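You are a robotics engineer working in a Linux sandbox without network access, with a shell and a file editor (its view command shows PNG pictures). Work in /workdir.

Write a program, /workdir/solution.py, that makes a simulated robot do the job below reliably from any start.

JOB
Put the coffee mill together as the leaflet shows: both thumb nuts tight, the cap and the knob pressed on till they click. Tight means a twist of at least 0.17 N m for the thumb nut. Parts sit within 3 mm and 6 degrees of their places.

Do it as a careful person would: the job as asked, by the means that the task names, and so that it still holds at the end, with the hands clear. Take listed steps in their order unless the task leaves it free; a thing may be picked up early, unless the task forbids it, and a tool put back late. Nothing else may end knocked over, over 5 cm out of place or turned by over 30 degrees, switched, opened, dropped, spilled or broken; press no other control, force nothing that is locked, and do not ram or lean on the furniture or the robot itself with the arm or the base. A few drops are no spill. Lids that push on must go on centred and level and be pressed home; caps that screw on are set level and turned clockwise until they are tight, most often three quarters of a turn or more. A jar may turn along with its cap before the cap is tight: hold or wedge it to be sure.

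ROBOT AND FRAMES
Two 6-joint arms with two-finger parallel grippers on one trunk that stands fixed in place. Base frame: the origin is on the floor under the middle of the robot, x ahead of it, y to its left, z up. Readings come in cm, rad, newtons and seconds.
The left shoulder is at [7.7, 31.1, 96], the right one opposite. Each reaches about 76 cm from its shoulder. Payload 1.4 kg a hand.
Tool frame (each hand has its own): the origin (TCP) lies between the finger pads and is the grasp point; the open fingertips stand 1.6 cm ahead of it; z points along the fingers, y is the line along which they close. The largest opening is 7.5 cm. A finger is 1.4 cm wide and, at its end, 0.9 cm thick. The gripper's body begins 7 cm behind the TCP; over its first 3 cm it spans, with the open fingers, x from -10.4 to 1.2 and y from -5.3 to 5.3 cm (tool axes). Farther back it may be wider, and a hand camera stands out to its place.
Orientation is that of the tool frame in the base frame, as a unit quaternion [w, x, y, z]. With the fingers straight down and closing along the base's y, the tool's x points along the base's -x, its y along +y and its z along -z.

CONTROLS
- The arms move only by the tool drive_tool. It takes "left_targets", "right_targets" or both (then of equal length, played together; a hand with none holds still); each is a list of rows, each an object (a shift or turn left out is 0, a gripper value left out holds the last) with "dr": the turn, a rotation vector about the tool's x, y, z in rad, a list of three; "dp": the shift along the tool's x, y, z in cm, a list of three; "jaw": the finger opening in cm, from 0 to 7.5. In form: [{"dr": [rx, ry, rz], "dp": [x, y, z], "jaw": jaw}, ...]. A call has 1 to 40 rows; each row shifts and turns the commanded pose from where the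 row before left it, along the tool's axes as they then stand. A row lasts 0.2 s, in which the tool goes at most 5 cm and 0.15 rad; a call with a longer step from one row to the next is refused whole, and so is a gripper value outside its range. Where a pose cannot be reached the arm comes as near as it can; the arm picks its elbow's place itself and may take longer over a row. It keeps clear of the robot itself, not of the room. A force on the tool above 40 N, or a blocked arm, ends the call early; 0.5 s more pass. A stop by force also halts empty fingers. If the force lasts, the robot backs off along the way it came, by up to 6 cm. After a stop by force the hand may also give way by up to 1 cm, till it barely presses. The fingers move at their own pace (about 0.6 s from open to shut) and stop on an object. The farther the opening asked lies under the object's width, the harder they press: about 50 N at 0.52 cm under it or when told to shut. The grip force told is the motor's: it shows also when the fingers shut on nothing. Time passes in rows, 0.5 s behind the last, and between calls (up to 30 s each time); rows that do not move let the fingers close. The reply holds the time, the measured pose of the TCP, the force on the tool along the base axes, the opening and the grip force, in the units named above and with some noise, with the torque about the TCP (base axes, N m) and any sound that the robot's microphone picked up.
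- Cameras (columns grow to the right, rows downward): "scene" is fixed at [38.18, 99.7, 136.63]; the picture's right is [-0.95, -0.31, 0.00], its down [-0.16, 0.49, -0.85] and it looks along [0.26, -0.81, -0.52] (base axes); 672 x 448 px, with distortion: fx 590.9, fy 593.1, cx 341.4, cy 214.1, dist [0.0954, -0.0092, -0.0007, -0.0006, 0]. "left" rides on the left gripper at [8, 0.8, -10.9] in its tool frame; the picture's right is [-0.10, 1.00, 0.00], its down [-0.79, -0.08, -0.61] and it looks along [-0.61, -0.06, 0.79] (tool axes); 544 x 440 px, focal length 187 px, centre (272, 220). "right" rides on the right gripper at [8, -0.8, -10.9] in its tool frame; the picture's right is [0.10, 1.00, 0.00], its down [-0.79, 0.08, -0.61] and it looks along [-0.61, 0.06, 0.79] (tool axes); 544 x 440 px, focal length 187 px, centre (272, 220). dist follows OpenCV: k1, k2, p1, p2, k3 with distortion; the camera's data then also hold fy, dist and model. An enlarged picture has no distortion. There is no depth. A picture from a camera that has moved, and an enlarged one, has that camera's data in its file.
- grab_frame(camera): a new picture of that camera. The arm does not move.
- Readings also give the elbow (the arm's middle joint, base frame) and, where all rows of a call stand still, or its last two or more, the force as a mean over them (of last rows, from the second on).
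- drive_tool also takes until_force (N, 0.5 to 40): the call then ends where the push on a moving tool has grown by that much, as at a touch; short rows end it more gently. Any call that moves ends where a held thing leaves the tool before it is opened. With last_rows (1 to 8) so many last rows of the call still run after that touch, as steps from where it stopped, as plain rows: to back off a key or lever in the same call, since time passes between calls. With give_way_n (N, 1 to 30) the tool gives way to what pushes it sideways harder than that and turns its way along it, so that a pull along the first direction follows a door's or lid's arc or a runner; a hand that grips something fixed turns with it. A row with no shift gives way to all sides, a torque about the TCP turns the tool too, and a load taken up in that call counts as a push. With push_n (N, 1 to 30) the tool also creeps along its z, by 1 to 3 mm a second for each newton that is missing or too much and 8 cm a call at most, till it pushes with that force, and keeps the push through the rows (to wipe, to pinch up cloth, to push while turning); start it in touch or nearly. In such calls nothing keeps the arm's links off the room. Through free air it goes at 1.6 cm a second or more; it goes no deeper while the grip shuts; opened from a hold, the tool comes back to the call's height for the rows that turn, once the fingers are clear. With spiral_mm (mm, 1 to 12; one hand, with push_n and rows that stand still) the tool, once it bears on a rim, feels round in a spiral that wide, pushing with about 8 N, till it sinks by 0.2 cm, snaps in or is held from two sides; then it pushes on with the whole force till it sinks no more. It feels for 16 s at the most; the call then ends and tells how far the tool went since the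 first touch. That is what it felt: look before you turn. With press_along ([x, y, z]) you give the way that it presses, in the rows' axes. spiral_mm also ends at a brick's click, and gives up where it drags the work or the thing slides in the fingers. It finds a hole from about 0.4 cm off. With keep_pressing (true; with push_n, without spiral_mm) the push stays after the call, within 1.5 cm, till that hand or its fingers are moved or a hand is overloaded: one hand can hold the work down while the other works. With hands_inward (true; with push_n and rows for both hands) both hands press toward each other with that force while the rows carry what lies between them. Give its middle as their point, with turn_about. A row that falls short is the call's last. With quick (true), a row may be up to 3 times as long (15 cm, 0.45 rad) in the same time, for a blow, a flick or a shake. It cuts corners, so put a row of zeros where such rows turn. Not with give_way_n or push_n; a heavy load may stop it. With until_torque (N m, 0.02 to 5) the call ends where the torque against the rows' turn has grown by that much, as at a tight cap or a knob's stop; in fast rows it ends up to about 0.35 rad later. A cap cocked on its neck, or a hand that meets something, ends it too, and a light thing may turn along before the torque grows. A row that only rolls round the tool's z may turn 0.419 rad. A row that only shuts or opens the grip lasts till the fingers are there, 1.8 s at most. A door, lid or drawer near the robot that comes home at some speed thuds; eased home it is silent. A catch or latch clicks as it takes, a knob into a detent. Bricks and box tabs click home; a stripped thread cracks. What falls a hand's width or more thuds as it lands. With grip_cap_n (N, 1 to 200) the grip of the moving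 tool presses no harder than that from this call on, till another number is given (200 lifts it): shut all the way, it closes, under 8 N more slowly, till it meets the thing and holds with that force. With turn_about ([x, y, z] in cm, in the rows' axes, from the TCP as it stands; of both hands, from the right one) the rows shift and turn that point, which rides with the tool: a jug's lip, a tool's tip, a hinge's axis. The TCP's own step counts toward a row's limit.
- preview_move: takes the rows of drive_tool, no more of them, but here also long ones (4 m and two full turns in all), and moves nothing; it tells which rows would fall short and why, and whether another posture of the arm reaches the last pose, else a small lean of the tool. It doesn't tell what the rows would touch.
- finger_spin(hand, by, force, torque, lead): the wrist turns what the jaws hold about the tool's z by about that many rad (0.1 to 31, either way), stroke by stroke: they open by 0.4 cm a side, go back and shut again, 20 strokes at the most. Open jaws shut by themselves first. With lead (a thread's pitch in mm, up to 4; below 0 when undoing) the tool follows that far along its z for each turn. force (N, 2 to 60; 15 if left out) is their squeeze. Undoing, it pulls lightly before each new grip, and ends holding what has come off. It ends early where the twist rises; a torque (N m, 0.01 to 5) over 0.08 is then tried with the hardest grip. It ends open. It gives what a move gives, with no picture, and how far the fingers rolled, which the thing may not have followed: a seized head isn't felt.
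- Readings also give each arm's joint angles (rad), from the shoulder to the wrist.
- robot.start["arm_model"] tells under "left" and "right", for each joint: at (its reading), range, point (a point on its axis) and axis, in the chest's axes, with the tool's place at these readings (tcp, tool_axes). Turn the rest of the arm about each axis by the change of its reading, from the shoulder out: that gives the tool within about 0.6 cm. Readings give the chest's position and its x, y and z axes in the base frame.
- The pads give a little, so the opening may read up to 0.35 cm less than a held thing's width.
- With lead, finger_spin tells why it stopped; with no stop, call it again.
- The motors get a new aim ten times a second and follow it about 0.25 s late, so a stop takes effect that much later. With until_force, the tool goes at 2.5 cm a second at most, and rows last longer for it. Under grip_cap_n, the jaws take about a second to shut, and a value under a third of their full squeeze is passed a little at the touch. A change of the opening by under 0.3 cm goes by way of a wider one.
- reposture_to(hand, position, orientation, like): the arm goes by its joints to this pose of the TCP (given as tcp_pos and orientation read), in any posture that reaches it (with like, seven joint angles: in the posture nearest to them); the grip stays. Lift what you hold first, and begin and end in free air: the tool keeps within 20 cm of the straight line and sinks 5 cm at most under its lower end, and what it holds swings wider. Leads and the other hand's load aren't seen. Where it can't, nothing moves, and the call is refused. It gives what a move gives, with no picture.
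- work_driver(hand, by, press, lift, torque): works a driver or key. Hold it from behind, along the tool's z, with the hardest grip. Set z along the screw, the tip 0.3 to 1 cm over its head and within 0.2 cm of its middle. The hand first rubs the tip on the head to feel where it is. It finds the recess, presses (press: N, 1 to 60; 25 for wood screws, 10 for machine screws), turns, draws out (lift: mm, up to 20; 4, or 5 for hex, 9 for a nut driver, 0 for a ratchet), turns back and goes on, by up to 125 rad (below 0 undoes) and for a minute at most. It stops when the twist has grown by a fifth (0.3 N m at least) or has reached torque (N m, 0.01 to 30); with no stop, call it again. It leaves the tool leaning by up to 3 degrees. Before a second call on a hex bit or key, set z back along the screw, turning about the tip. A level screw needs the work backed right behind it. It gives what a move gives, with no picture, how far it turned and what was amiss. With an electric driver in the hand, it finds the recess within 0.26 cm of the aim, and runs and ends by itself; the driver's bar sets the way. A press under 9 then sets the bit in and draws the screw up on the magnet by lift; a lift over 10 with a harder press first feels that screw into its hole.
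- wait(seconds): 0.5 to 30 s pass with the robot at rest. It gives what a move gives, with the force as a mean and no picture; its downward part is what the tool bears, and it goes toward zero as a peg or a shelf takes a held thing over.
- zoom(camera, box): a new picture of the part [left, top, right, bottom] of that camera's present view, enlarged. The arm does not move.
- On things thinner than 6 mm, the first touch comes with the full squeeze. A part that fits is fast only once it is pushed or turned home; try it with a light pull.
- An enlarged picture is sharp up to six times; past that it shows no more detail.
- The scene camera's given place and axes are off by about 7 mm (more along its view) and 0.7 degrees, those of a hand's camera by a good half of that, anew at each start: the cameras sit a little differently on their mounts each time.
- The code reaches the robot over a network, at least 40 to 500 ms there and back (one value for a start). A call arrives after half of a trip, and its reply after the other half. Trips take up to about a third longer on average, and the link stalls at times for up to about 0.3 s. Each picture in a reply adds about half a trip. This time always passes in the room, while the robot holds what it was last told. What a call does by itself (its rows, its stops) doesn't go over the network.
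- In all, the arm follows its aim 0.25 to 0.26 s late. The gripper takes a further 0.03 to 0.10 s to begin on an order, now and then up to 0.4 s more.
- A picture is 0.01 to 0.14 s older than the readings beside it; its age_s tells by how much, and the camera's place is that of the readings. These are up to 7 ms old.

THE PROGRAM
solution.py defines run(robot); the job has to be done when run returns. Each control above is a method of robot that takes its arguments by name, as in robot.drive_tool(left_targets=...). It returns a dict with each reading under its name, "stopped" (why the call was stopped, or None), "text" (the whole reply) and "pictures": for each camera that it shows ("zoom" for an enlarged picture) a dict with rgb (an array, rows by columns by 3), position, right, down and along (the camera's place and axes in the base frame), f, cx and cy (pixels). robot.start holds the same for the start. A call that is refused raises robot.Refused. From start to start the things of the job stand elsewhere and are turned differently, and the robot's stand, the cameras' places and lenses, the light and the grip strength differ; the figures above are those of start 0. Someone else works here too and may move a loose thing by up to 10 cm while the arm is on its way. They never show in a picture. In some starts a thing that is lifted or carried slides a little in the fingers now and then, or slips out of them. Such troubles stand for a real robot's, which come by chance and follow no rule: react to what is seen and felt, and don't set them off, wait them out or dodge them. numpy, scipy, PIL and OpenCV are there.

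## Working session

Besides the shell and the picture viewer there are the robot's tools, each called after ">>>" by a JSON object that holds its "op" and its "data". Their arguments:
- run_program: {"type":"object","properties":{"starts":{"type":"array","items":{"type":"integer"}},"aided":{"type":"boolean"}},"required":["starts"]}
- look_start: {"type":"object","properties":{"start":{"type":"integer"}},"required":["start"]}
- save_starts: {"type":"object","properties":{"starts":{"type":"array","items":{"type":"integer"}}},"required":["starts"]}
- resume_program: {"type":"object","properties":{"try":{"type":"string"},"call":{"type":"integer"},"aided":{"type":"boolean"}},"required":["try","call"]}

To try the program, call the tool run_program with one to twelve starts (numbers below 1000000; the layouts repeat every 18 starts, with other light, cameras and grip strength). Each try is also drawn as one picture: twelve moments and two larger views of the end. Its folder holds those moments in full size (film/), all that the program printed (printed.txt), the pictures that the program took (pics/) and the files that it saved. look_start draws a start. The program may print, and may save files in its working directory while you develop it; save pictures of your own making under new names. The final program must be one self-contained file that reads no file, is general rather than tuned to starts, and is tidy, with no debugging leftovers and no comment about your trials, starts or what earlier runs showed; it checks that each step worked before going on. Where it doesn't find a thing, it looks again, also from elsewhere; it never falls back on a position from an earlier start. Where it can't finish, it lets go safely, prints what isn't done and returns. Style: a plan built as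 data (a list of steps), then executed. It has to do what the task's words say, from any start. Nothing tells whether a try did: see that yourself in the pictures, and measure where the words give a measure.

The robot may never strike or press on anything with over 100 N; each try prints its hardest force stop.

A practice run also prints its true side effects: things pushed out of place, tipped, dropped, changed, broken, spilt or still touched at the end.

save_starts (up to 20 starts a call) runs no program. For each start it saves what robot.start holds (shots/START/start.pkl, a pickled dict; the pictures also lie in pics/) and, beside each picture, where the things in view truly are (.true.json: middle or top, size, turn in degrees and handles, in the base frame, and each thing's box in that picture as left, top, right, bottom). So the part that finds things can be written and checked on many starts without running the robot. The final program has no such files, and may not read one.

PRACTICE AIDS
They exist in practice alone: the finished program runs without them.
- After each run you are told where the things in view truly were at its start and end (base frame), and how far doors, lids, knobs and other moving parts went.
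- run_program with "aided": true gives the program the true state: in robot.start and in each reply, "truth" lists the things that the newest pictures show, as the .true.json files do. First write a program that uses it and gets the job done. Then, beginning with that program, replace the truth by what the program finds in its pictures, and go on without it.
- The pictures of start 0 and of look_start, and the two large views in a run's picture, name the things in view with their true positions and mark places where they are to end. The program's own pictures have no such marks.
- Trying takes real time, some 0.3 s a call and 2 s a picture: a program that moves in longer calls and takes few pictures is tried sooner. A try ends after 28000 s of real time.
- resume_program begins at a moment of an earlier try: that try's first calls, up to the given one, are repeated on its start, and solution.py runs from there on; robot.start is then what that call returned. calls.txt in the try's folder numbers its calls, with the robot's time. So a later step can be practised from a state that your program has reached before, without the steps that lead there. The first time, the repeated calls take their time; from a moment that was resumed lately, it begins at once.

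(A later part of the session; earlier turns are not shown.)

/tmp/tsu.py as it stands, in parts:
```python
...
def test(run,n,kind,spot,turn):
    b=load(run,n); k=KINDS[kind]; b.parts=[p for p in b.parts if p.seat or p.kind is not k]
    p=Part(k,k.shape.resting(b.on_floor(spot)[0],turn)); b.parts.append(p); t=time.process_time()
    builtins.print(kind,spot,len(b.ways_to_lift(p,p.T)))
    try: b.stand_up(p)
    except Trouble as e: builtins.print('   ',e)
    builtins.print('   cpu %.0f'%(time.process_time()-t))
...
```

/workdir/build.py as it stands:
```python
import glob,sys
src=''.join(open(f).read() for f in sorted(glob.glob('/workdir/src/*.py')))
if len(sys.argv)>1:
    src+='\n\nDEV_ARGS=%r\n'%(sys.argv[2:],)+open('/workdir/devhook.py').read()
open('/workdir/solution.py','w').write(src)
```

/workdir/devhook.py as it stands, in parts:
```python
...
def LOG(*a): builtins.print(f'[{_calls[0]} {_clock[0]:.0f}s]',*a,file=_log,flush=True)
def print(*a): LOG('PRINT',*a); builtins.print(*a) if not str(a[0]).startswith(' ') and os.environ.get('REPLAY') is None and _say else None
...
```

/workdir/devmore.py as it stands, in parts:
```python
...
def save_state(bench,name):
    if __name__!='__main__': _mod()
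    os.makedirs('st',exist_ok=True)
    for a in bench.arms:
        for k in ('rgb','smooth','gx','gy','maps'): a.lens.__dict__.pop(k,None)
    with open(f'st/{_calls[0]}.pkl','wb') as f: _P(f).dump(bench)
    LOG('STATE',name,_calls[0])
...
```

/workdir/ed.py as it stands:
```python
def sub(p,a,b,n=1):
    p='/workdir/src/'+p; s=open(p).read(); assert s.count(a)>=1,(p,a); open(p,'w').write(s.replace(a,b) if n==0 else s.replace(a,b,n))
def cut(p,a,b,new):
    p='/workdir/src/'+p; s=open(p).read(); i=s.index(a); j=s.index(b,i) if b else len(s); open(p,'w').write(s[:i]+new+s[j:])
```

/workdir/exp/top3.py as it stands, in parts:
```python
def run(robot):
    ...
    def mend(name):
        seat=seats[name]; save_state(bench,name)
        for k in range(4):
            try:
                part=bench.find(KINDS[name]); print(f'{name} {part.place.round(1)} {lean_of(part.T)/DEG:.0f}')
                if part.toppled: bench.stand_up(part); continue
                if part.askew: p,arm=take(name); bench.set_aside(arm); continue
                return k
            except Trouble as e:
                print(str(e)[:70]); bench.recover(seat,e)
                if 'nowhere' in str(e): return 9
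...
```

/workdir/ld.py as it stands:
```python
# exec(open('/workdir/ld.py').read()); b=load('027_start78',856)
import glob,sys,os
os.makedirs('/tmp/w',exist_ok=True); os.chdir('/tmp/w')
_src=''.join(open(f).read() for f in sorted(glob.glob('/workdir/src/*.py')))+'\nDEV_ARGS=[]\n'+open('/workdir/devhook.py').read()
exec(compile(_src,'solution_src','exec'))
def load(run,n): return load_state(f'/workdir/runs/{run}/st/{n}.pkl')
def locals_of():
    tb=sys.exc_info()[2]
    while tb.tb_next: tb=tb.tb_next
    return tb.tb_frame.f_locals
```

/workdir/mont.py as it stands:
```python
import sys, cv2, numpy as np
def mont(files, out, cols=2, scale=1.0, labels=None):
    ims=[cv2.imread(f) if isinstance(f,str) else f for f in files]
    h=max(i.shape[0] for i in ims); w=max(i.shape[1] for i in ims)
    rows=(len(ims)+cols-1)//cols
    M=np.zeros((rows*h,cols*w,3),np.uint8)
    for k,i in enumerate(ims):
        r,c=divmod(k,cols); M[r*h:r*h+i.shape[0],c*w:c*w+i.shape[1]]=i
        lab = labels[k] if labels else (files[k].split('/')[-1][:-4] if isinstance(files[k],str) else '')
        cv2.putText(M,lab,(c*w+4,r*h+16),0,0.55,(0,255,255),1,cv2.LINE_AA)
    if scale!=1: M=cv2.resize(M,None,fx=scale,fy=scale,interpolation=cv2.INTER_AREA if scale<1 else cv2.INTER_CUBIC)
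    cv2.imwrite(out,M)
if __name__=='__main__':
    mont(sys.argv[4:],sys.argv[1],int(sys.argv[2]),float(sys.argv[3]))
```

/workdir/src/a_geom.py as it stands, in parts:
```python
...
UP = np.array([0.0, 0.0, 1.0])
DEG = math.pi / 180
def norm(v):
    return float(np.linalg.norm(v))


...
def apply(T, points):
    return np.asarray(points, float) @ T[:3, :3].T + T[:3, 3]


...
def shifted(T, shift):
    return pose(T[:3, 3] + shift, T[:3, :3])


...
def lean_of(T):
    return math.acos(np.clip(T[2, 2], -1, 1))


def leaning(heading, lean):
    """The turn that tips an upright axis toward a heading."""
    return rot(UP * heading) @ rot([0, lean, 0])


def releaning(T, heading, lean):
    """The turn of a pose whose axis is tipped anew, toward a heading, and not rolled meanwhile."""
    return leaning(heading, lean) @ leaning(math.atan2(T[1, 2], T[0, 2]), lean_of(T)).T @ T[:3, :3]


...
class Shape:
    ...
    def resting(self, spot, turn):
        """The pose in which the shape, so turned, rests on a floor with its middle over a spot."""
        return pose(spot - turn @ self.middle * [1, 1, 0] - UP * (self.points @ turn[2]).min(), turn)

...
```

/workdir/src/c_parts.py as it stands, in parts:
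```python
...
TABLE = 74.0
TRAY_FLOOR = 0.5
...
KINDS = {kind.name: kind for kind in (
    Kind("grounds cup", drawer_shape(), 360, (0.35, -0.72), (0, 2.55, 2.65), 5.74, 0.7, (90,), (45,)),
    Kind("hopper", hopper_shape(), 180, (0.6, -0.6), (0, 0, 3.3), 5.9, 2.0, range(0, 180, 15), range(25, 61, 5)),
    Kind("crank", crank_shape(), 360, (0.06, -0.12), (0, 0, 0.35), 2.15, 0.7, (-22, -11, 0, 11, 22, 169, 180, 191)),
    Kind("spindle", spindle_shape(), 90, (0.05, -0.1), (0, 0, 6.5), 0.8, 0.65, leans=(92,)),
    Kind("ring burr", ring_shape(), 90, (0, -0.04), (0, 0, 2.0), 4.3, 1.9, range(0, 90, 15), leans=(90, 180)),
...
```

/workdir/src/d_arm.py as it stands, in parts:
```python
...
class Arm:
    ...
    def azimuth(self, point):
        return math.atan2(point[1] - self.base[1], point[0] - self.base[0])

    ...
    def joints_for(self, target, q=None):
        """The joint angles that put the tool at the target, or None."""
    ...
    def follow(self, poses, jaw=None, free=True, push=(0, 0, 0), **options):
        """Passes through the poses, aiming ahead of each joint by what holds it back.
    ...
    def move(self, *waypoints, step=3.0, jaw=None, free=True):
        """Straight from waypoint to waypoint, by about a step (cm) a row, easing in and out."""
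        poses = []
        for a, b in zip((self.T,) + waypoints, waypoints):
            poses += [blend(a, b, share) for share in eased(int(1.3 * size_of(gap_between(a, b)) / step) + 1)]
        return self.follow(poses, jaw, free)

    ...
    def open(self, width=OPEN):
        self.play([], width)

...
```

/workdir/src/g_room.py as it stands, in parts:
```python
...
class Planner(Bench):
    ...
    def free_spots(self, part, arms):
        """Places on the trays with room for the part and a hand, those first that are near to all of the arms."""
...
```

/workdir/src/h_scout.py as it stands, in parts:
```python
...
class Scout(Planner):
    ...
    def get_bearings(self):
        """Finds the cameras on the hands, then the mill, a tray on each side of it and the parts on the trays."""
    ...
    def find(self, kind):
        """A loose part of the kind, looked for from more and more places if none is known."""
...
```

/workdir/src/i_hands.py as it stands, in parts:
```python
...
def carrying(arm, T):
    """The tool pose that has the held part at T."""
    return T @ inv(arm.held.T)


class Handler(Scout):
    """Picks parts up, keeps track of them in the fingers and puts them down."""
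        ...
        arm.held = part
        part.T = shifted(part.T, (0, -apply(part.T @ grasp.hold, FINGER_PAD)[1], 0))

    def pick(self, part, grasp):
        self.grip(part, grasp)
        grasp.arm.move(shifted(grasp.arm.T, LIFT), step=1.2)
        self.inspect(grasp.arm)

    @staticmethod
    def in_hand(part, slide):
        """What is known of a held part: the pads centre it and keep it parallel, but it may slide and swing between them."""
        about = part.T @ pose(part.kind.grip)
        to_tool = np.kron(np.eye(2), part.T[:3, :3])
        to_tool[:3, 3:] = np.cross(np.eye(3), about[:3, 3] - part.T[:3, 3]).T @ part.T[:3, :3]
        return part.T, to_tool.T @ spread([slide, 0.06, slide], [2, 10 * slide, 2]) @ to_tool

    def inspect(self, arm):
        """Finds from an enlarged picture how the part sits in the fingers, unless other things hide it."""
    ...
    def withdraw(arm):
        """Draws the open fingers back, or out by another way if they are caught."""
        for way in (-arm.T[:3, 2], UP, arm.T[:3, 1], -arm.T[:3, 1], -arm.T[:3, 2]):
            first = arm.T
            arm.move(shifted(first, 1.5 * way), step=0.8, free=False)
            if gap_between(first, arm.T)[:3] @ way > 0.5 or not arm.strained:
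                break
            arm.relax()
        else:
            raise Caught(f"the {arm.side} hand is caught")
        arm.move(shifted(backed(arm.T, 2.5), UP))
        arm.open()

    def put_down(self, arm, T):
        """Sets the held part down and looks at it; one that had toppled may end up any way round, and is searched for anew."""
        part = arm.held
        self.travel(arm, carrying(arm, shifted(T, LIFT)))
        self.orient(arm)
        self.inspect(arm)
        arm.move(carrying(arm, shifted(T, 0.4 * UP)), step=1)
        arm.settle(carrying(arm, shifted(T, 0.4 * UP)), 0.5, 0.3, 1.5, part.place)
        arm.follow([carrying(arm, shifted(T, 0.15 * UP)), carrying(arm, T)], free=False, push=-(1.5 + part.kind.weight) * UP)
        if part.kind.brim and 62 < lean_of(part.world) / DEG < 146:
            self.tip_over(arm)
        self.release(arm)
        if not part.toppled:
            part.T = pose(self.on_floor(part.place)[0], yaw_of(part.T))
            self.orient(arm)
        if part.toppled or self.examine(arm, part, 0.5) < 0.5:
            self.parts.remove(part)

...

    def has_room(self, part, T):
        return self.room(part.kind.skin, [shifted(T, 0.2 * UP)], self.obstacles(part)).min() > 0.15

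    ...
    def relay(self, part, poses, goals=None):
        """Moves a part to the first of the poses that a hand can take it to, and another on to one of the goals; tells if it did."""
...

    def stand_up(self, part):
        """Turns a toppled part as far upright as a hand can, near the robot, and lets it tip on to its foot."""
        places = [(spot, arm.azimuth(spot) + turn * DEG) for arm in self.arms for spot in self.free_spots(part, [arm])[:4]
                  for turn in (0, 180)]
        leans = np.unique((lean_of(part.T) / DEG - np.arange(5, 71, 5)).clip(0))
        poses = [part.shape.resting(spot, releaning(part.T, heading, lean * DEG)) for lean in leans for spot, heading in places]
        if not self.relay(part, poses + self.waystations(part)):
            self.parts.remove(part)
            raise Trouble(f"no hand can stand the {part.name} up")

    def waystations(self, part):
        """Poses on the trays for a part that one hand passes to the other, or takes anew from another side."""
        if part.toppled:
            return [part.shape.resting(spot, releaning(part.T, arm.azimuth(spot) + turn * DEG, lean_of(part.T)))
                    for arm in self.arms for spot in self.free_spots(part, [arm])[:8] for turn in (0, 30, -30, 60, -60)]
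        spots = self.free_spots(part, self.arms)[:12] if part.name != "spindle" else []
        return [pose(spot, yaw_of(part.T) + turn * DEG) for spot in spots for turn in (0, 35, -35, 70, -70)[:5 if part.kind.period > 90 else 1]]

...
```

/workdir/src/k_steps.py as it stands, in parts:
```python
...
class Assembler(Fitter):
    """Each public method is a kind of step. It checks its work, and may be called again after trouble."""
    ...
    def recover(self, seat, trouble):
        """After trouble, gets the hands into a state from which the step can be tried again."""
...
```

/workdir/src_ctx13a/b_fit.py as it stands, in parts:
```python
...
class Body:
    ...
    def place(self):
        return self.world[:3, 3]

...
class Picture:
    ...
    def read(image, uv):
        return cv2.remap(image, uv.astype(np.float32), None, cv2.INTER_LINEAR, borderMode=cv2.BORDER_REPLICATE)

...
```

```bash
cd /workdir; for s in 97 122; do echo == $s; grep -v -E "learn|creep|resync|route|settle|find .* None|examine" runs/037_start$s/log.txt | sed -E 's/ +/ /g; s/\[ /[/g; s/ \]/]/g; s/sag \[[^]]*\]//' | awk '/pick hopper cover/{f=1} f' | cut -c1-190 | head -48; done
```

```text
== 97
[79 226s] pick hopper cover left score -1.23 tilt 50 heads [-45. 1.7]
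[80 243s] play left 21 at [50.91 -13.45 80.59] lag [0.14 0.99 -1.14 1.14 0.4 0.19]  F [-3.2 1.8 1.] jaw 7.5
[84 247s] play left 3 at [52.56 -14.85 77.69] lag [0.13 1.08 -0.95 0.55 0.19 0.34]  F [-2.6 1.2 1.1] jaw 7.17
[85 249s] play left 4 at [53.51 -15.62 76.39] lag [-0.14 1.12 -0.95 0.7 -0.31 0.23]  F [-2.9 1.7 1.5] jaw 7.17
[86 250s] play left 1 at [53.64 -15.64 76.33] lag [-0.09 0.57 0.83 -0.61 -0.25 0.23]  F [1.4 -0.7 0.1] jaw 7.17
[87 251s] play left 1 at [53.61 -15.65 76.22] lag [-0.1 0.5 0.32 1.31 -0.57 0.23]  F [-1.9 1. 1.6] jaw 7.17
[88 252s] play left 0 at [53.65 -15.61 76.22] lag [-0.07 0.49 0.33 1.32 -0.64 0.17]  F [-1. 1.1 1.3] jaw 5.71
[89 254s] play left 3 at [53.61 -15.53 78.5] lag [-0.04 -0.95 0.24 0.87 -0.37 0.16]  F [0.8 -1.6 -0.8] jaw 5.71
[90 254s] inspect 0.74 inhand [-0.01 0. 1.13 0.41 0.26 -0.14]
[90 254s] PUT hopper cover [48.06 31.2 76.63] lean 0 -> 55
[91 265s] play left 28 at [48.63 31.24 80.94] lag [-0.23 1.16 -0.95 0.52 0.36 -0.06]  F [-3.5 0.2 -0.1] jaw 5.71
[93 265s] inspect 0.73 inhand [0.88 0. 0.74 46.95 0.07 -0.23]
[95 270s] play left 3 at [48.78 31.17 78.5] lag [-0.21 0.72 0.73 -0.71 0.4 0.16]  F [-0.1 -0.5 0.5] jaw 5.71
[96 271s] play left 2 at [48.81 31.16 78.18] lag [-0.2 1.56 0.76 -1.28 0.38 -0.42]  F [-0.4 -0.8 4.1] jaw 5.71
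[97 273s] play left 0 at [48.77 31.18 78.17] lag [-0.17 1.48 0.83 -1.42 0.42 -0.43]  F [-1.8 -0.5 2.3] jaw 5.78
[98 276s] play left 14 at [51.57 31.32 78.26] lag [-0.09 2.13 -0.73 -1.62 0.3 -0.33]  F [-0.2 0.2 1.4] jaw 5.78
[100 278s] play left 1 at [51.43 31.13 78.34] lag [-0.22 0.17 -0.33 -0.15 -0.03 -0.07]  F [-2.4 -0.6 0.8] jaw 5.78
[101 280s] play left 1 at [51.7 31.15 78.54] lag [0.19 0.08 0.53 -0.26 -0.03 0.05]  F [-0.7 0.1 0.5] jaw 7.17
[101 280s] Traceback (most recent call last):
 File "<string>", line 44, in safely
 File "<string>", line 21, in flip
 File "solution.py", line 1805, in relay
 self.put_down(grasp.arm, grasp.goal)
 ~~~~~~~~~~~~~^^^^^^^^^^^^^^^^^^^^^^^
 File "<string>", line 26, in g
 File "solution.py", line 1766, in put_down
 self.release(arm)
 ~~~~~~~~~~~~^^^^^
 File "<string>", line 19, in release
 File "solution.py", line 1739, in release
 self.withdraw(arm)
 ~~~~~~~~~~~~~^^^^^
 File "solution.py", line 1746, in withdraw
 arm.move(shifted(first, 1.5 * way), step=0.8, free=False)
 ~~~~~~~~^^^^^^^^^^^^^^^^^^^^^^^^^^^^^^^^^^^^^^^^^^^^^^^^^
 File "solution.py", line 979, in move
 return self.follow(poses, jaw, free)
 ~~~~~~~~~~~^^^^^^^^^^^^^^^^^^
 File "solution.py", line 947, in follow
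 raise Trouble(f"the {self.side} arm does not reach that far")
<run_path>.Trouble: the left arm does not reach that far

[101 280s] PRINT ('hopper cover',): Trouble('the left arm does not reach that far')
[102 281s] play left 0 at [51.7 31.15 78.54] lag [0.19 0.08 0.53 -0.26 -0.03 0.05]  F [-0.4 0.2 -0.9] jaw 7.17
[102 281s] STATE hopper cover 102
[102 281s] PRINT hopper cover [50.6 31.1 76.8] 57
[102 281s] pick hopper cover left score -4.27 tilt 60 heads [1.65 16.6]
[103 309s] play left 3 at [51.02 31.1 84.34] lag [-0.24 -1.06 0.75 -0.47 -0.39 -0.44]  F [2.6 -0.9 0.4] jaw 7.44
== 122
[80 162s] pick hopper cover right score -1.21 tilt 50 heads [0. -38.48]
[81 175s] play right 8 at [54.34 -14.75 80.54] lag [-0.3 0.89 -0.73 -0.35 -0.2 -0.27]  F [-2.2 -1.2 0.1] jaw 7.43
[85 179s] play right 3 at [56.65 -14.5 77.83] lag [-0.46 0.92 -0.38 -0.37 0.35 0.3]  F [-1.2 -0.6 1.] jaw 7.43
[86 180s] play right 4 at [57.65 -14.79 76.27] lag [-0.21 0.92 -0.65 -0.46 -0.14 -0.17]  F [-0.7 0.5 0.2] jaw 7.43
[87 181s] play right 1 at [57.53 -14.82 76.12] lag [-0.29 0.49 -0.12 0.06 -0.16 0.38]  F [-0.3 -0.7 0.3] jaw 7.43
[88 183s] play right 0 at [57.55 -14.81 76.13] lag [-0.26 0.48 -0.01 -0.11 -0.15 0.03]  F [-1.4 0. -0.1] jaw 5.73
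[89 184s] play right 3 at [57.56 -14.61 78.63] lag [0.04 -0.96 -0.17 0.04 -0.23 0.02]  F [-0.7 -0.7 -1.4] jaw 5.73
[90 184s] inspect 0.74 inhand [0.28 0. 1.1 0.24 -0.06 0.18]
[90 184s] PUT hopper cover [55.49 -13.16 76.33] lean 0 -> 45
[91 191s] play right 11 at [55.66 -13.38 80.88] lag [-0.21 0.67 -0.13 0.17 -0.25 0.52]  F [-3.7 -1.2 0.] jaw 5.73
[93 191s] inspect 0.75 inhand [0.96 -0.03 0.61 40.38 -1.39 1.48]
[94 195s] play right 3 at [55.61 -13.23 78.91] lag [-0.27 0.93 0.76 -0.84 -0.13 0.44]  F [-0.1 -0.4 -0.7] jaw 5.73
[95 196s] play right 2 at [55.51 -13.4 78.15] lag [-0.23 1.5 0.62 -0.66 0.61 0.14]  F [2.1 1.2 5.9] jaw 5.73
[96 198s] play right 0 at [55.44 -13.33 78.07] lag [-0.23 1.18 1.01 -0.99 0.89 0.13]  F [2.2 1.6 3.1] jaw 5.73
[96 198s] Traceback (most recent call last):
 File "<string>", line 44, in safely
 File "<string>", line 21, in flip
 File "solution.py", line 1805, in relay
 self.put_down(grasp.arm, grasp.goal)
 ~~~~~~~~~~~~~^^^^^^^^^^^^^^^^^^^^^^^
 File "<string>", line 26, in g
 File "solution.py", line 1766, in put_down
 self.release(arm)
 ~~~~~~~~~~~~^^^^^
 File "<string>", line 18, in release
 File "solution.py", line 947, in follow
 raise Trouble(f"the {self.side} arm does not reach that far")
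<run_path>.Trouble: the right arm does not reach that far

[96 198s] PRINT ('hopper cover',): Trouble('the right arm does not reach that far')
[96 198s] PUT hopper cover [55.63 -13.03 76.35] lean 46 -> 46
[97 200s] play right 3 at [55.43 -13.34 80.44] lag [-0.23 -1.49 0.91 -0.2 0.37 0.36]  F [-0.7 0. -0.2] jaw 5.73
[99 200s] inspect 0.72 inhand [0.98 -0. 0.63 38.2 -0.47 1.02]
[100 204s] play right 3 at [55.93 -13.3 78.81] lag [-0.23 1.08 -0.92 0.1 -0.48 -0.42]  F [-2.2 -0.8 -0.3] jaw 5.73
[101 205s] play right 2 at [55.72 -13.35 78.09] lag [-0.21 1.19 -0.14 -0.6 0.04 -0.43]  F [-3.6 -1.1 0.8] jaw 5.73
[102 206s] play right 1 at [55.71 -13.38 78.16] lag [-0.05 0.03 0.17 -0.2 -0.02 0.01]  F [-2.4 -0.4 -0.1] jaw 5.73
[103 207s] play right 1 at [55.72 -13.35 78.17] lag [-0.05 -0.02 0.3 -0.27 -0.01 -0.]  F [0. 0.5 -0.3] jaw 7.15
[104 208s] play right 3 at [55.65 -13.42 79.63] lag [0.01 -1.23 0.11 -0.1 0.11 -0.04]  F [0.4 -0.5 -0.8] jaw 7.15
[106 211s] play right 2 at [55.72 -13.33 83.87] lag [-0.29 0.2 -1.04 0.72 -0.34 -0.1]  F [-2.1 0.3 0.7] jaw 7.15
[107 212s] play right 0 at [55.71 -13.33 83.88] lag [-0.29 0.07 -0.76 0.49 -0.34 -0.11]  F [1.3 0.9 0.2] jaw 7.45
[107 212s] STATE hopper cover 107
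[108 216s] play left 8 at [40.13 38.83 99.41] lag [-0.33 0.93 -1.04 0.63 -0.36 -0.38]  F [-0.8 -0.8 -1.4] jaw 7.5
[110 216s] strays hopper cover [] cpu 0.1
[111 222s] play right 10 at [42.17 -16.9 99.4] lag [0.45 -0.78 0.28 -0.17 0.42 -0.36]  F [2.6 1.3 0.] jaw 7.45
[115 222s] find hopper cover [55.42 -13.33 74.54] cpu 1.9
[115 222s] PRINT hopper cover [55.4 -13.3 74.5] 0
[115 222s] cpu 106.384338691
```

```bash
cd /workdir; ls runs/037_start97/pics | grep -E "^(09[2-9]|10[0-6])" | grep png; python mont.py v/a.png 3 1 runs/037_start97/pics/093_zoom.png runs/037_start97/pics/099_zoom.png runs/037_start97/pics/105_zoom.png
```

```text
100_left.png
101_zoom.png
104_left.png
105_zoom.png[ WARN:0@0.015] global loadsave.cpp:275 findDecoder imread_('runs/037_start97/pics/093_zoom.png'): can't open/read file: check file path/integrity
[ WARN:0@0.015] global loadsave.cpp:275 findDecoder imread_('runs/037_start97/pics/099_zoom.png'): can't open/read file: check file path/integrity
Traceback (most recent call last):
  File "/workdir/mont.py", line 14, in <module>
    mont(sys.argv[4:],sys.argv[1],int(sys.argv[2]),float(sys.argv[3]))
    ~~~~^^^^^^^^^^^^^^^^^^^^^^^^^^^^^^^^^^^^^^^^^^^^^^^^^^^^^^^^^^^^^^
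  File "/workdir/mont.py", line 4, in mont
    h=max(i.shape[0] for i in ims); w=max(i.shape[1] for i in ims)
  File "/workdir/mont.py", line 4, in <genexpr>
    h=max(i.shape[0] for i in ims); w=max(i.shape[1] for i in ims)
          ^^^^^^^
AttributeError: 'NoneType' object has no attribute 'shape'
```

View /workdir/v/a.png

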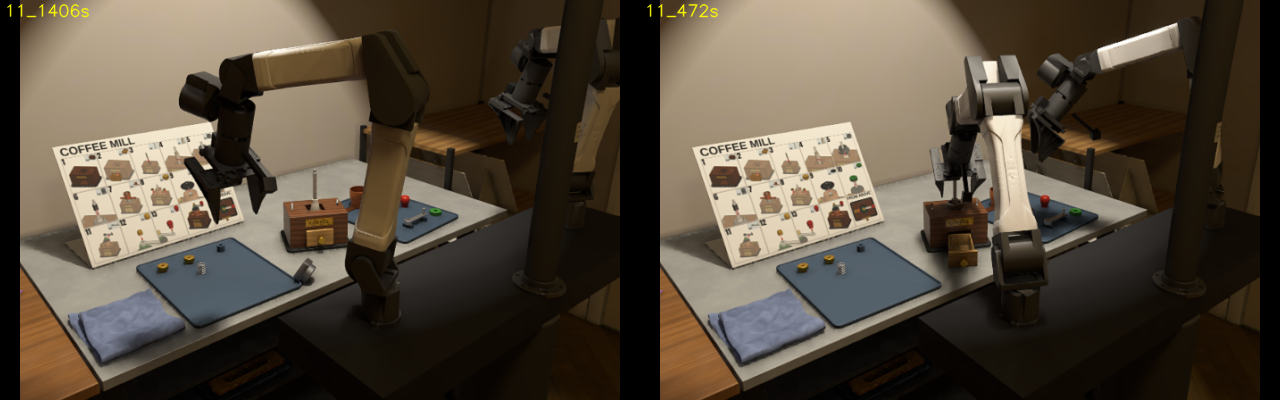

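```bash
cd /workdir; ls runs/037_start97/pics | grep png | tail -14; tail -28 runs/037_start97/calls.txt | tr '\n' ';'; f=$(ls runs/037_start97/pics/*zoom.png | tail -7 | head -6); python mont.py v/a.png 3 0.8 $f
```

```text
113_zoom.png
116_left.png
117_zoom.png
123_zoom.png
130_left.png
131_zoom.png
132_zoom.png
133_zoom.png
134_zoom.png
135_zoom.png
137_left.png
138_zoom.png
139_zoom.png
140_zoom.png
87 251.0 s drive_tool;88 252.5 s drive_tool;89 254.0 s drive_tool;90 254.4 s zoom;91 264.7 s drive_tool;92 265.1 s grab_frame;93 265.9 s zoom;94 268.1 s reposture_to;95 269.7 s drive_tool;96 271.0 s drive_tool;97 272.7 s drive_tool;98 276.5 s drive_tool;99 276.9 s zoom;100 278.3 s drive_tool;101 280.0 s drive_tool;102 281.1 s drive_tool;103 308.7 s drive_tool;104 309.1 s grab_frame;105 309.9 s zoom;106 310.5 s zoom;107 311.4 s zoom;108 312.1 s zoom;109 312.8 s zoom;110 316.3 s drive_tool;111 316.8 s grab_frame;112 317.5 s zoom;113 318.7 s zoom;114 320.0 s zoom;
```

View /workdir/v/a.png

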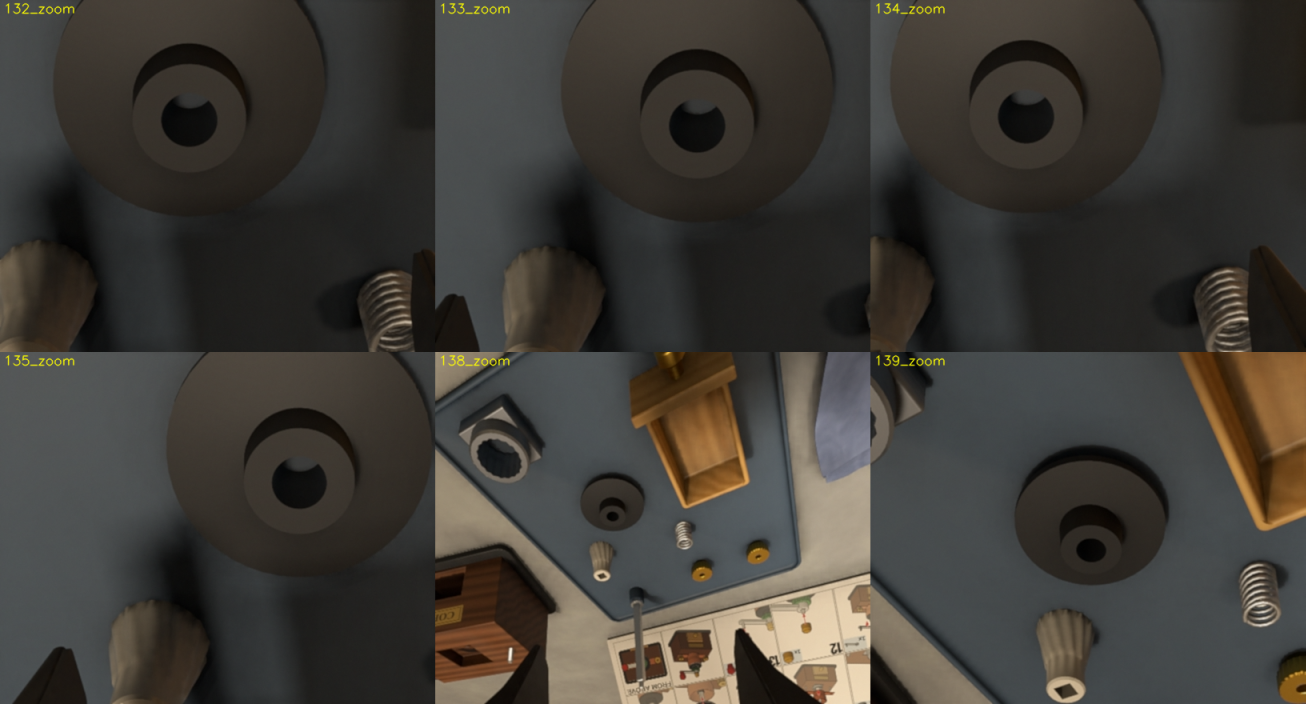

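```bash
cd /workdir; python mont.py v/a.png 2 1 runs/037_start97/pics/117_zoom.png runs/037_start97/pics/123_zoom.png
```

```text
(no output)
```

View /workdir/v/a.png

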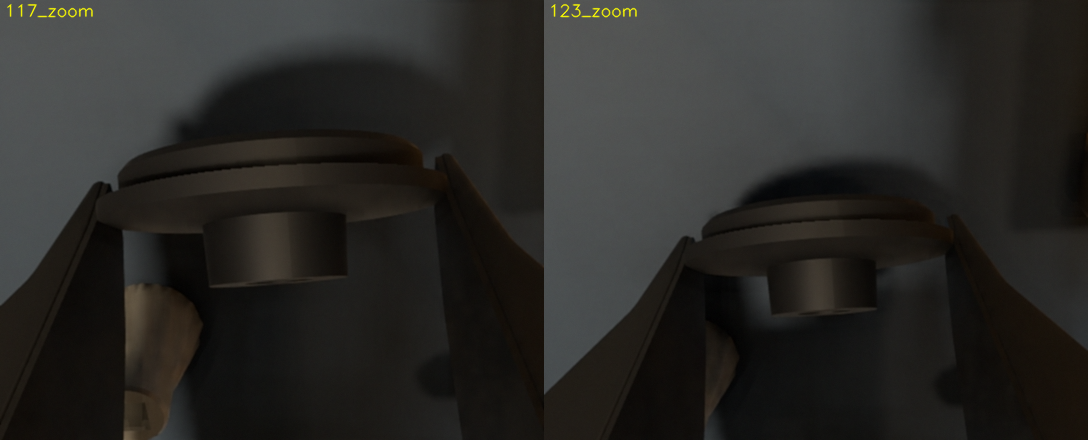

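```bash
cd /workdir; export OMP_NUM_THREADS=1; cat > /tmp/e5.py <<'EOF'
exec(open('/workdir/ed.py').read())
cut('i_hands.py','''    @staticmethod
    def tip_over(arm):''','''    def has_room(self''','')
sub('i_hands.py','''        if part.kind.brim and 62 < lean_of(part.world) / DEG < 146:
            self.tip_over(arm)
''','')
sub('i_hands.py','''        arm.follow([carrying(arm, shifted(T, 0.15 * UP)), carrying(arm, T)], free=False, push=-(1.5 + part.kind.weight) * UP)
''','''        if apply(T, part.kind.skin)[:, 2].min() < TABLE + TRAY_FLOOR + 0.5:
            arm.follow([carrying(arm, shifted(T, 0.15 * UP)), carrying(arm, T)], free=False, push=-(1.5 + part.kind.weight) * UP)
''')
cut('i_hands.py','''    def stand_up(self, part):''','''        if not self.relay(part, poses + self.waystations(part)):''','''    def stand_up(self, part):
        """Turns a toppled part as far upright as a hand can, near the robot, and lets it tip on to its foot.

        A flat part has to be turned past its edge in one go, for which the hand needs a little more height.
        """
        places = [(spot, arm.azimuth(spot) + turn * DEG) for arm in self.arms for spot in self.free_spots(part, [arm])[:4]
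                  for turn in (0, 180)]
        leans, rise = np.unique((lean_of(part.T) / DEG - np.arange(5, 71, 5)).clip(0)), 0.0
        if part.kind.brim and leans[0] > 80:
            leans, rise = (70, 75, 80), 2.5
        poses = [part.shape.resting(spot + rise * UP, releaning(part.T, heading, lean * DEG))
                 for lean in leans for spot, heading in places]
''')
EOF
python /tmp/e5.py; cat > /tmp/tsu2.py <<'EOF'
exec(open('/tmp/tsu.py').read().split("if __name__")[0])
for spot in ((57.9,-2.6,0),(52,-12,0),(44,30,0),(42,26,0),(42,-12,0),(48,-15,0)): test('032_start122',869,'hopper cover',spot,leaning(0,180*DEG))
EOF
python /tmp/tsu2.py
```

```text
hopper cover (57.9, -2.6, 0) 4
   PICK right score -7.3 tilt src 50 (head 75, z [ 0.2   0.74 -0.64]) goal (head 57, z [ 0.41  0.65 -0.64]) lean 180->180 at [44. 28. 77.]
   cpu 15
hopper cover (52, -12, 0) 18
   PICK right score -6.7 tilt src 50 (head 30, z [ 0.66  0.38 -0.64]) goal (head 57, z [ 0.41  0.65 -0.64]) lean 180->180 at [44. 28. 77.]
   cpu 19
hopper cover (44, 30, 0) 20
   PICK left score -17.1 tilt src 30 (head 75, z [-0.13 -0.48 -0.87]) goal (head 4, z [ 0.94  0.07 -0.34]) lean 180->80 at [44. 33. 80.]
   cpu 16
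hopper cover (42, 26, 0) 23
   PICK left score -17.8 tilt src 35 (head 75, z [-0.15 -0.55 -0.82]) goal (head 4, z [ 0.94  0.07 -0.34]) lean 180->75 at [44. 33. 80.]
   cpu 16
hopper cover (42, -12, 0) 23
   PICK right score -16.1 tilt src 30 (head 90, z [ 0.   -0.5  -0.87]) goal (head -1, z [ 0.94 -0.02 -0.34]) lean 180->80 at [ 61. -31.  80.]
   cpu 16
hopper cover (48, -15, 0) 23
   PICK right score -14.9 tilt src 30 (head 105, z [ 0.13 -0.48 -0.87]) goal (head -1, z [ 0.94 -0.02 -0.34]) lean 180->80 at [ 61. -31.  80.]
   cpu 17
```

```bash
cd /workdir; export OMP_NUM_THREADS=1; cat > exp/top4.py <<'EOF'
def run(robot):
    bench=Assembler(robot); bench.get_bearings(); kind=KINDS['hopper cover']; seat=[s for _,s in PLAN if s.part==kind.name][0]; flipped=False
    for k in range(7):
        try:
            part=bench.find(kind); print(f'{part.place.round(1)} {lean_of(part.T)/DEG:.0f}'); save_state(bench,'c')
            if part.toppled: flipped=True; bench.stand_up(part)
            elif flipped or k>2: break
            else:
                part.toppled=True
                places=[(spot,arm.azimuth(spot)+turn*DEG) for arm in bench.arms for spot in bench.free_spots(part,[arm])[:3] for turn in (0,180)]
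                poses=[part.shape.resting(spot+2.5*UP,releaning(part.T,h,lean*DEG)) for lean in (105,100) for spot,h in places]
                bench.relay(part,poses+bench.waystations(part))
        except Trouble as e:
            LOG(traceback.format_exc()); print(str(e)[:70])
            with contextlib.suppress(Exception): bench.recover(seat,e)
            if 'nowhere' in str(e): break
EOF
cat > /tmp/tflip.py <<'EOF'
exec(open('/tmp/tsu.py').read().split("if __name__")[0])
b=load('036_start97',int(sorted(os.listdir('/workdir/runs/036_start97/st'),key=lambda s:int(s[:-4]))[0][:-4])); bench=b
part=[p for p in b.parts if p.name=='hopper cover'][0]; part.toppled=True
for _ in range(2):
  places=[(spot,arm.azimuth(spot)+turn*DEG) for arm in bench.arms for spot in bench.free_spots(part,[arm])[:3] for turn in (0,180)]
  poses=[part.shape.resting(spot+2.5*UP,releaning(part.T,h,lean*DEG)) for lean in (105,100) for spot,h in places]
  Handler.put_down=lambda s,a,T:setattr(part,'T',T)
  t=time.process_time(); builtins.print(bench.relay(part,poses+bench.waystations(part)),time.process_time()-t)
EOF
python /tmp/tflip.py; python build.py dev /workdir/exp/top4.py
```

```text
   PICK left score -3.9 tilt src 45 (head -45, z [ 0.5  -0.5  -0.71]) goal (head 17, z [ 0.68  0.2  -0.71]) lean 0->0 at [43. 30. 75.]
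True 10.441802634
   PICK left score 0.3 tilt src 5 (head 2, z [ 0.09  0.   -1.  ]) goal (head 2, z [ 0.09  0.   -1.  ]) lean 0->0 at [43. 30. 75.]
True 12.401173389999999
```

```bash
cd /workdir; export OMP_NUM_THREADS=1; sed -i 's/spot+2.5\*UP/spot+r*UP/; s/for lean in (105,100) for/for r,lean in ((4,105),(5.5,105),(4,98),(5.5,98)) for/' exp/top4.py /tmp/tflip.py; python /tmp/tflip.py; python build.py dev /workdir/exp/top4.py
```

```text
   PICK left score -3.9 tilt src 45 (head -45, z [ 0.5  -0.5  -0.71]) goal (head 17, z [ 0.68  0.2  -0.71]) lean 0->0 at [43. 30. 75.]
True 12.593366604
   PICK left score -2.3 tilt src 25 (head -58, z [-0.22  0.36 -0.91]) goal (head 56, z [ 0.55  0.82 -0.17]) lean 0->105 at [43. 28. 83.]
True 7.434820615
```

>>> {"op": "run_program", "data": {"starts": [97,122]}}

```text
start 97: the program ran to its end; ended at 548 s after 240 calls; force stops 0; side effects: none; picture: runs/038_start97/film.png
truly, at the start (base frame, cm): coffee mill middle [55.1, 9.2, 79.6], turned -100.0 degrees; grounds cup middle [45.8, 40.9, 76.6], turned -89.0 degrees; mill spindle middle [64.3, 27.6, 81.4], turned -89.0 degrees; cone burr middle [54.8, 27.5, 76.3], turned -89.0 degrees; coil spring middle [56.7, 36.5, 75.7], turned -89.0 degrees; ring burr middle [44.8, 27.4, 76.0], turned -89.0 degrees; bean hopper middle [64.4, -20.8, 77.2], turned -90.0 degrees; hopper cover middle [54.4, -15.9, 75.5], turned -90.0 degrees; setting ring middle [44.4, -32.1, 75.1], turned -90.0 degrees; mill crank middle [44.4, -22.4, 76.8], turned -90.0 degrees; thumb nut middle [63.2, 43.1, 75.3], turned -89.0 degrees; thumb nut middle [63.2, 36.6, 75.3], turned -89.0 degrees; spindle cap middle [54.4, -23.4, 75.3], turned -90.0 degrees; crank knob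 middle [54.4, -30.4, 76.3], turned -90.0 degrees; duster middle [47.4, 57.4, 74.7]; burr tray middle [53.2, 34.5, 75.1], turned -89.0 degrees
truly, at the end (base frame, cm): coffee mill middle [55.2, 9.2, 79.6], turned -100.0 degrees; grounds cup middle [45.8, 40.9, 76.6], turned -89.0 degrees; mill spindle middle [64.3, 27.6, 81.4], turned -89.0 degrees; cone burr middle [54.8, 27.5, 76.3], turned -89.0 degrees; coil spring middle [56.7, 36.5, 75.7], turned -89.0 degrees; ring burr middle [44.8, 27.4, 76.0], turned -89.0 degrees; bean hopper middle [64.4, -20.8, 77.2], turned -90.0 degrees; hopper cover middle [51.6, -15.4, 75.5], turned -61.0 degrees; setting ring middle [44.4, -32.1, 75.1], turned -90.0 degrees; mill crank middle [44.4, -22.4, 76.8], turned -90.0 degrees; thumb nut middle [63.2, 43.1, 75.3], turned -89.0 degrees; thumb nut middle [63.2, 36.6, 75.3], turned -89.0 degrees; spindle cap middle [54.4, -23.4, 75.3], turned -90.0 degrees; crank knob middle [54.4, -30.4, 76.3], turned -90.0 degrees; crank tray middle [54.4, -22.9, 74.9], turned -90.0 degrees
[ 52.2 -17.5  74.6] 0
[ 49.2 -16.9  74.5] 0
[ 46.4 -13.6  76.6] 180
the hopper cover is not where it was
[ 52.3 -19.6  76.6] 179
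[ 49.3 -16.8  76.6] 179
[ 49.3 -17.   76.6] 179
[ 49.2 -16.9  76.6] 179

start 122: the program ran to its end; ended at 242 s after 124 calls; force stops 0; side effects: none; picture: runs/038_start122/film.png
truly, at the start (base frame, cm): coffee mill middle [52.6, 8.5, 79.6], turned -91.0 degrees; grounds cup middle [47.4, 41.7, 76.6], turned -94.0 degrees; mill spindle middle [64.8, 27.0, 81.4], turned -94.0 degrees; cone burr middle [55.4, 27.6, 76.3], turned -94.0 degrees; coil spring middle [58.0, 36.4, 75.7], turned -94.0 degrees; ring burr middle [45.4, 28.3, 76.0], turned -94.0 degrees; bean hopper middle [66.7, -22.3, 77.2], turned -106.0 degrees; hopper cover middle [58.5, -14.7, 75.5], turned -106.0 degrees; setting ring middle [44.3, -27.4, 75.1], turned -106.0 degrees; mill crank middle [47.1, -18.1, 76.8], turned -106.0 degrees; thumb nut middle [64.9, 42.5, 75.3], turned -94.0 degrees; thumb nut middle [64.4, 36.0, 75.3], turned -94.0 degrees; spindle cap middle [56.4, -21.9, 75.3], turned -106.0 degrees; crank knob middle [54.4, -28.6, 76.3], turned -106.0 degrees; duster middle [47.4, 57.4, 74.7]; burr tray middle [54.3, 34.7, 75.1], turned -94.0 degrees
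truly, at the end (base frame, cm): coffee mill middle [52.6, 8.5, 79.6], turned -91.0 degrees; grounds cup middle [47.4, 41.7, 76.6], turned -94.0 degrees; mill spindle middle [64.8, 27.0, 81.4], turned -94.0 degrees; cone burr middle [55.4, 27.6, 76.3], turned -94.0 degrees; coil spring middle [58.0, 36.4, 75.7], turned -94.0 degrees; ring burr middle [45.4, 28.3, 76.0], turned -94.0 degrees; bean hopper middle [66.7, -22.3, 77.2], turned -106.0 degrees; hopper cover middle [55.8, -13.3, 75.5], turned -100.0 degrees; setting ring middle [44.3, -27.4, 75.1], turned -106.0 degrees; mill crank middle [47.1, -18.1, 76.8], turned -106.0 degrees; thumb nut middle [64.9, 42.5, 75.3], turned -94.0 degrees; thumb nut middle [64.4, 36.0, 75.3], turned -94.0 degrees; spindle cap middle [56.4, -21.9, 75.3], turned -106.0 degrees; crank knob middle [54.4, -28.6, 76.3], turned -106.0 degrees; crank tray middle [56.5, -21.4, 74.9], turned -106.0 degrees; burr tray middle [54.3, 34.7, 75.1], turned -94.0 degrees
[ 58.8 -14.9  74.5] 0
[ 55.9 -13.4  74.5] 0
[ 56.  -13.5  74.6] 0
[ 56.  -13.5  74.5] 0
```

```bash
cd /workdir; grep -E "PUT|pick|PRINT|find hopper cover|TEXT" runs/038_start97/log.txt | cut -c1-190; grep -E "PUT|pick" runs/038_start122/log.txt | cut -c1-190; ls runs/038_start97/st
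```

```text
[19 28s] find hopper cover None cpu 0.6
[30 73s] find hopper cover [ 52.24 -17.52  74.55] cpu 0.6
[45 106s] PRINT [ 52.2 -17.5  74.6] 0
[45 106s] pick hopper cover right score 0.30 tilt 10 heads [30.   31.48]
[56 136s] PUT hopper cover [ 49.34 -16.85  74.5 ] lean 0 -> 0
[73 160s] find hopper cover None cpu 3.9
[78 169s] find hopper cover [ 49.2  -16.92  74.51] cpu 1.8
[78 169s] PRINT [ 49.2 -16.9  74.5] 0
[78 169s] pick hopper cover right score -2.20 tilt 15 heads [ 90.   -45.64]
[87 201s] PUT hopper cover [ 50.04 -17.61  83.09] lean 1 -> 98
[102 229s] find hopper cover None cpu 1.6
[108 236s] find hopper cover [ 46.36 -13.62  76.64] cpu 3.2
[108 236s] PRINT [ 46.4 -13.6  76.6] 180
[108 236s] pick hopper cover right score -15.63 tilt 140 heads [106.23 -47.24]
    self.pick(part, grasp)
  File "solution.py", line 1702, in pick
[115 261s] PRINT the hopper cover is not where it was
[119 269s] find hopper cover None cpu 2.6
[125 281s] find hopper cover [ 52.27 -19.57  76.58] cpu 2.8
[125 281s] PRINT [ 52.3 -19.6  76.6] 179
[125 281s] pick hopper cover right score -6.86 tilt 130 heads [61.42 19.79]
[137 314s] PUT hopper cover [ 49.33 -16.84  76.6 ] lean 180 -> 179
[152 336s] find hopper cover None cpu 4.0
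[158 346s] find hopper cover [ 49.26 -16.77  76.57] cpu 4.1
[158 346s] PRINT [ 49.3 -16.8  76.6] 179
[158 346s] pick hopper cover left score -6.53 tilt 130 heads [-42.8  -42.92]
[167 385s] PUT hopper cover [ 49.33 -16.84  76.6 ] lean 180 -> 179
[181 410s] find hopper cover None cpu 1.8
[187 417s] find hopper cover [ 49.32 -16.97  76.62] cpu 4.0
[187 417s] PRINT [ 49.3 -17.   76.6] 179
[187 417s] pick hopper cover left score -6.41 tilt 130 heads [-47.19 -52.64]
[198 460s] PUT hopper cover [ 49.33 -16.84  76.6 ] lean 180 -> 179
[212 484s] find hopper cover None cpu 4.2
[219 494s] find hopper cover [ 49.23 -16.9   76.59] cpu 3.8
[219 494s] PRINT [ 49.2 -16.9  76.6] 179
[219 494s] pick hopper cover left score -6.49 tilt 130 heads [-45.91 -43.43]
[229 531s] PUT hopper cover [ 49.33 -16.84  76.6 ] lean 180 -> 179
[31 26s] pick hopper cover right score 0.12 tilt 20 heads [15.   14.64]
[44 107s] PUT hopper cover [ 56.04 -13.62  74.5 ] lean 0 -> 0
[63 132s] pick hopper cover right score 0.27 tilt 15 heads [15.   18.18]
[73 161s] PUT hopper cover [ 56.04 -13.62  74.5 ] lean 0 -> 0
[91 184s] pick hopper cover right score 0.34 tilt 15 heads [15.  17.6]
[103 211s] PUT hopper cover [ 56.04 -13.62  74.5 ] lean 0 -> 0
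108.pkl
125.pkl
158.pkl
187.pkl
219.pkl
45.pkl
78.pkl
```

```bash
cd /workdir; export OMP_NUM_THREADS=1; cat > /tmp/e6.py <<'EOF'
exec(open('/workdir/ed.py').read())
cut('i_hands.py','''        if part.toppled:
            return [part.shape.resting(spot, releaning(''','''        spots = self.free_spots(part, self.arms)[:12]''','''        if part.toppled:
            return [part.shape.resting(spot, releaning(part.T, arm.azimuth(spot) + turn * DEG, lean_of(part.T)))
                    for arm in self.arms for spot in self.free_spots(part, [arm])[:8] for turn in (0, 30, -30, 60, -60)
                    if norm((spot - part.place)[:2]) > 3]
''')
sub('i_hands.py','''            first = arm.T
            arm.move(shifted(first, 1.5 * way), step=0.8, free=False)
''','''            first = arm.T
            if arm.joints_for(shifted(first, 1.5 * way), arm.q) is None:
                continue
            arm.move(shifted(first, 1.5 * way), step=0.8, free=False)
''')
EOF
python /tmp/e6.py; diff -r src_ctx13a src | grep -c '^[<>]'; (python dry.py 3 > /tmp/d3.txt 2>&1 &) ; python /tmp/tsu.py; sleep 45; cat /tmp/d3.txt
```

```text
155
thumb nut (58.8, 47.5, 0) 3
   PICK left score -1.5 tilt src 30 (head 14, z [ 0.49  0.12 -0.87]) goal (head -59, z [-0.01 -0.31 -0.95]) lean 90->80 at [41. -9. 76.]
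   cpu 4
hopper cover (57.9, -2.6, 0) 4
   PICK right score -7.3 tilt src 50 (head 75, z [ 0.2   0.74 -0.64]) goal (head 57, z [ 0.41  0.65 -0.64]) lean 180->180 at [44. 28. 77.]
   cpu 13
hopper cover (52, -12, 0) 18
   PICK right score -6.7 tilt src 50 (head 30, z [ 0.66  0.38 -0.64]) goal (head 57, z [ 0.41  0.65 -0.64]) lean 180->180 at [44. 28. 77.]
   cpu 17
hopper cover (44, 30, 0) 20
   PICK left score -17.1 tilt src 30 (head 75, z [-0.13 -0.48 -0.87]) goal (head 4, z [ 0.94  0.07 -0.34]) lean 180->80 at [44. 33. 80.]
   cpu 15
ring burr (40, 20.5, 0) 26
   PICK left score -1.3 tilt src 50 (head 61, z [ 0.36  0.67 -0.64]) goal (head 58, z [-0.2  -0.28 -0.94]) lean 120->50 at [42. 29. 77.]
   cpu 3
3 ok rows 1282 gap 9.4 cpu 72 ds cup:l45(2.1) pindle:l35(2.6) e burr:l40(2.6) g burr:l40(1.5) spring:l30(2.0) hopper:r55(2.2) mb nut:l45(2.2) [l76] mb nut:l30(1.4) mb nut:r40(1.7) [r76]  cover:l40(2.2) g ring:r45(-1.2) crank:l35(1.1) le cap:r45(-0.1) k knob:r40(2.7)
```

```bash
cd /workdir; rm -rf src_ctx14a; cp -r src src_ctx14a; python build.py dev
```

```text
(no output)
```

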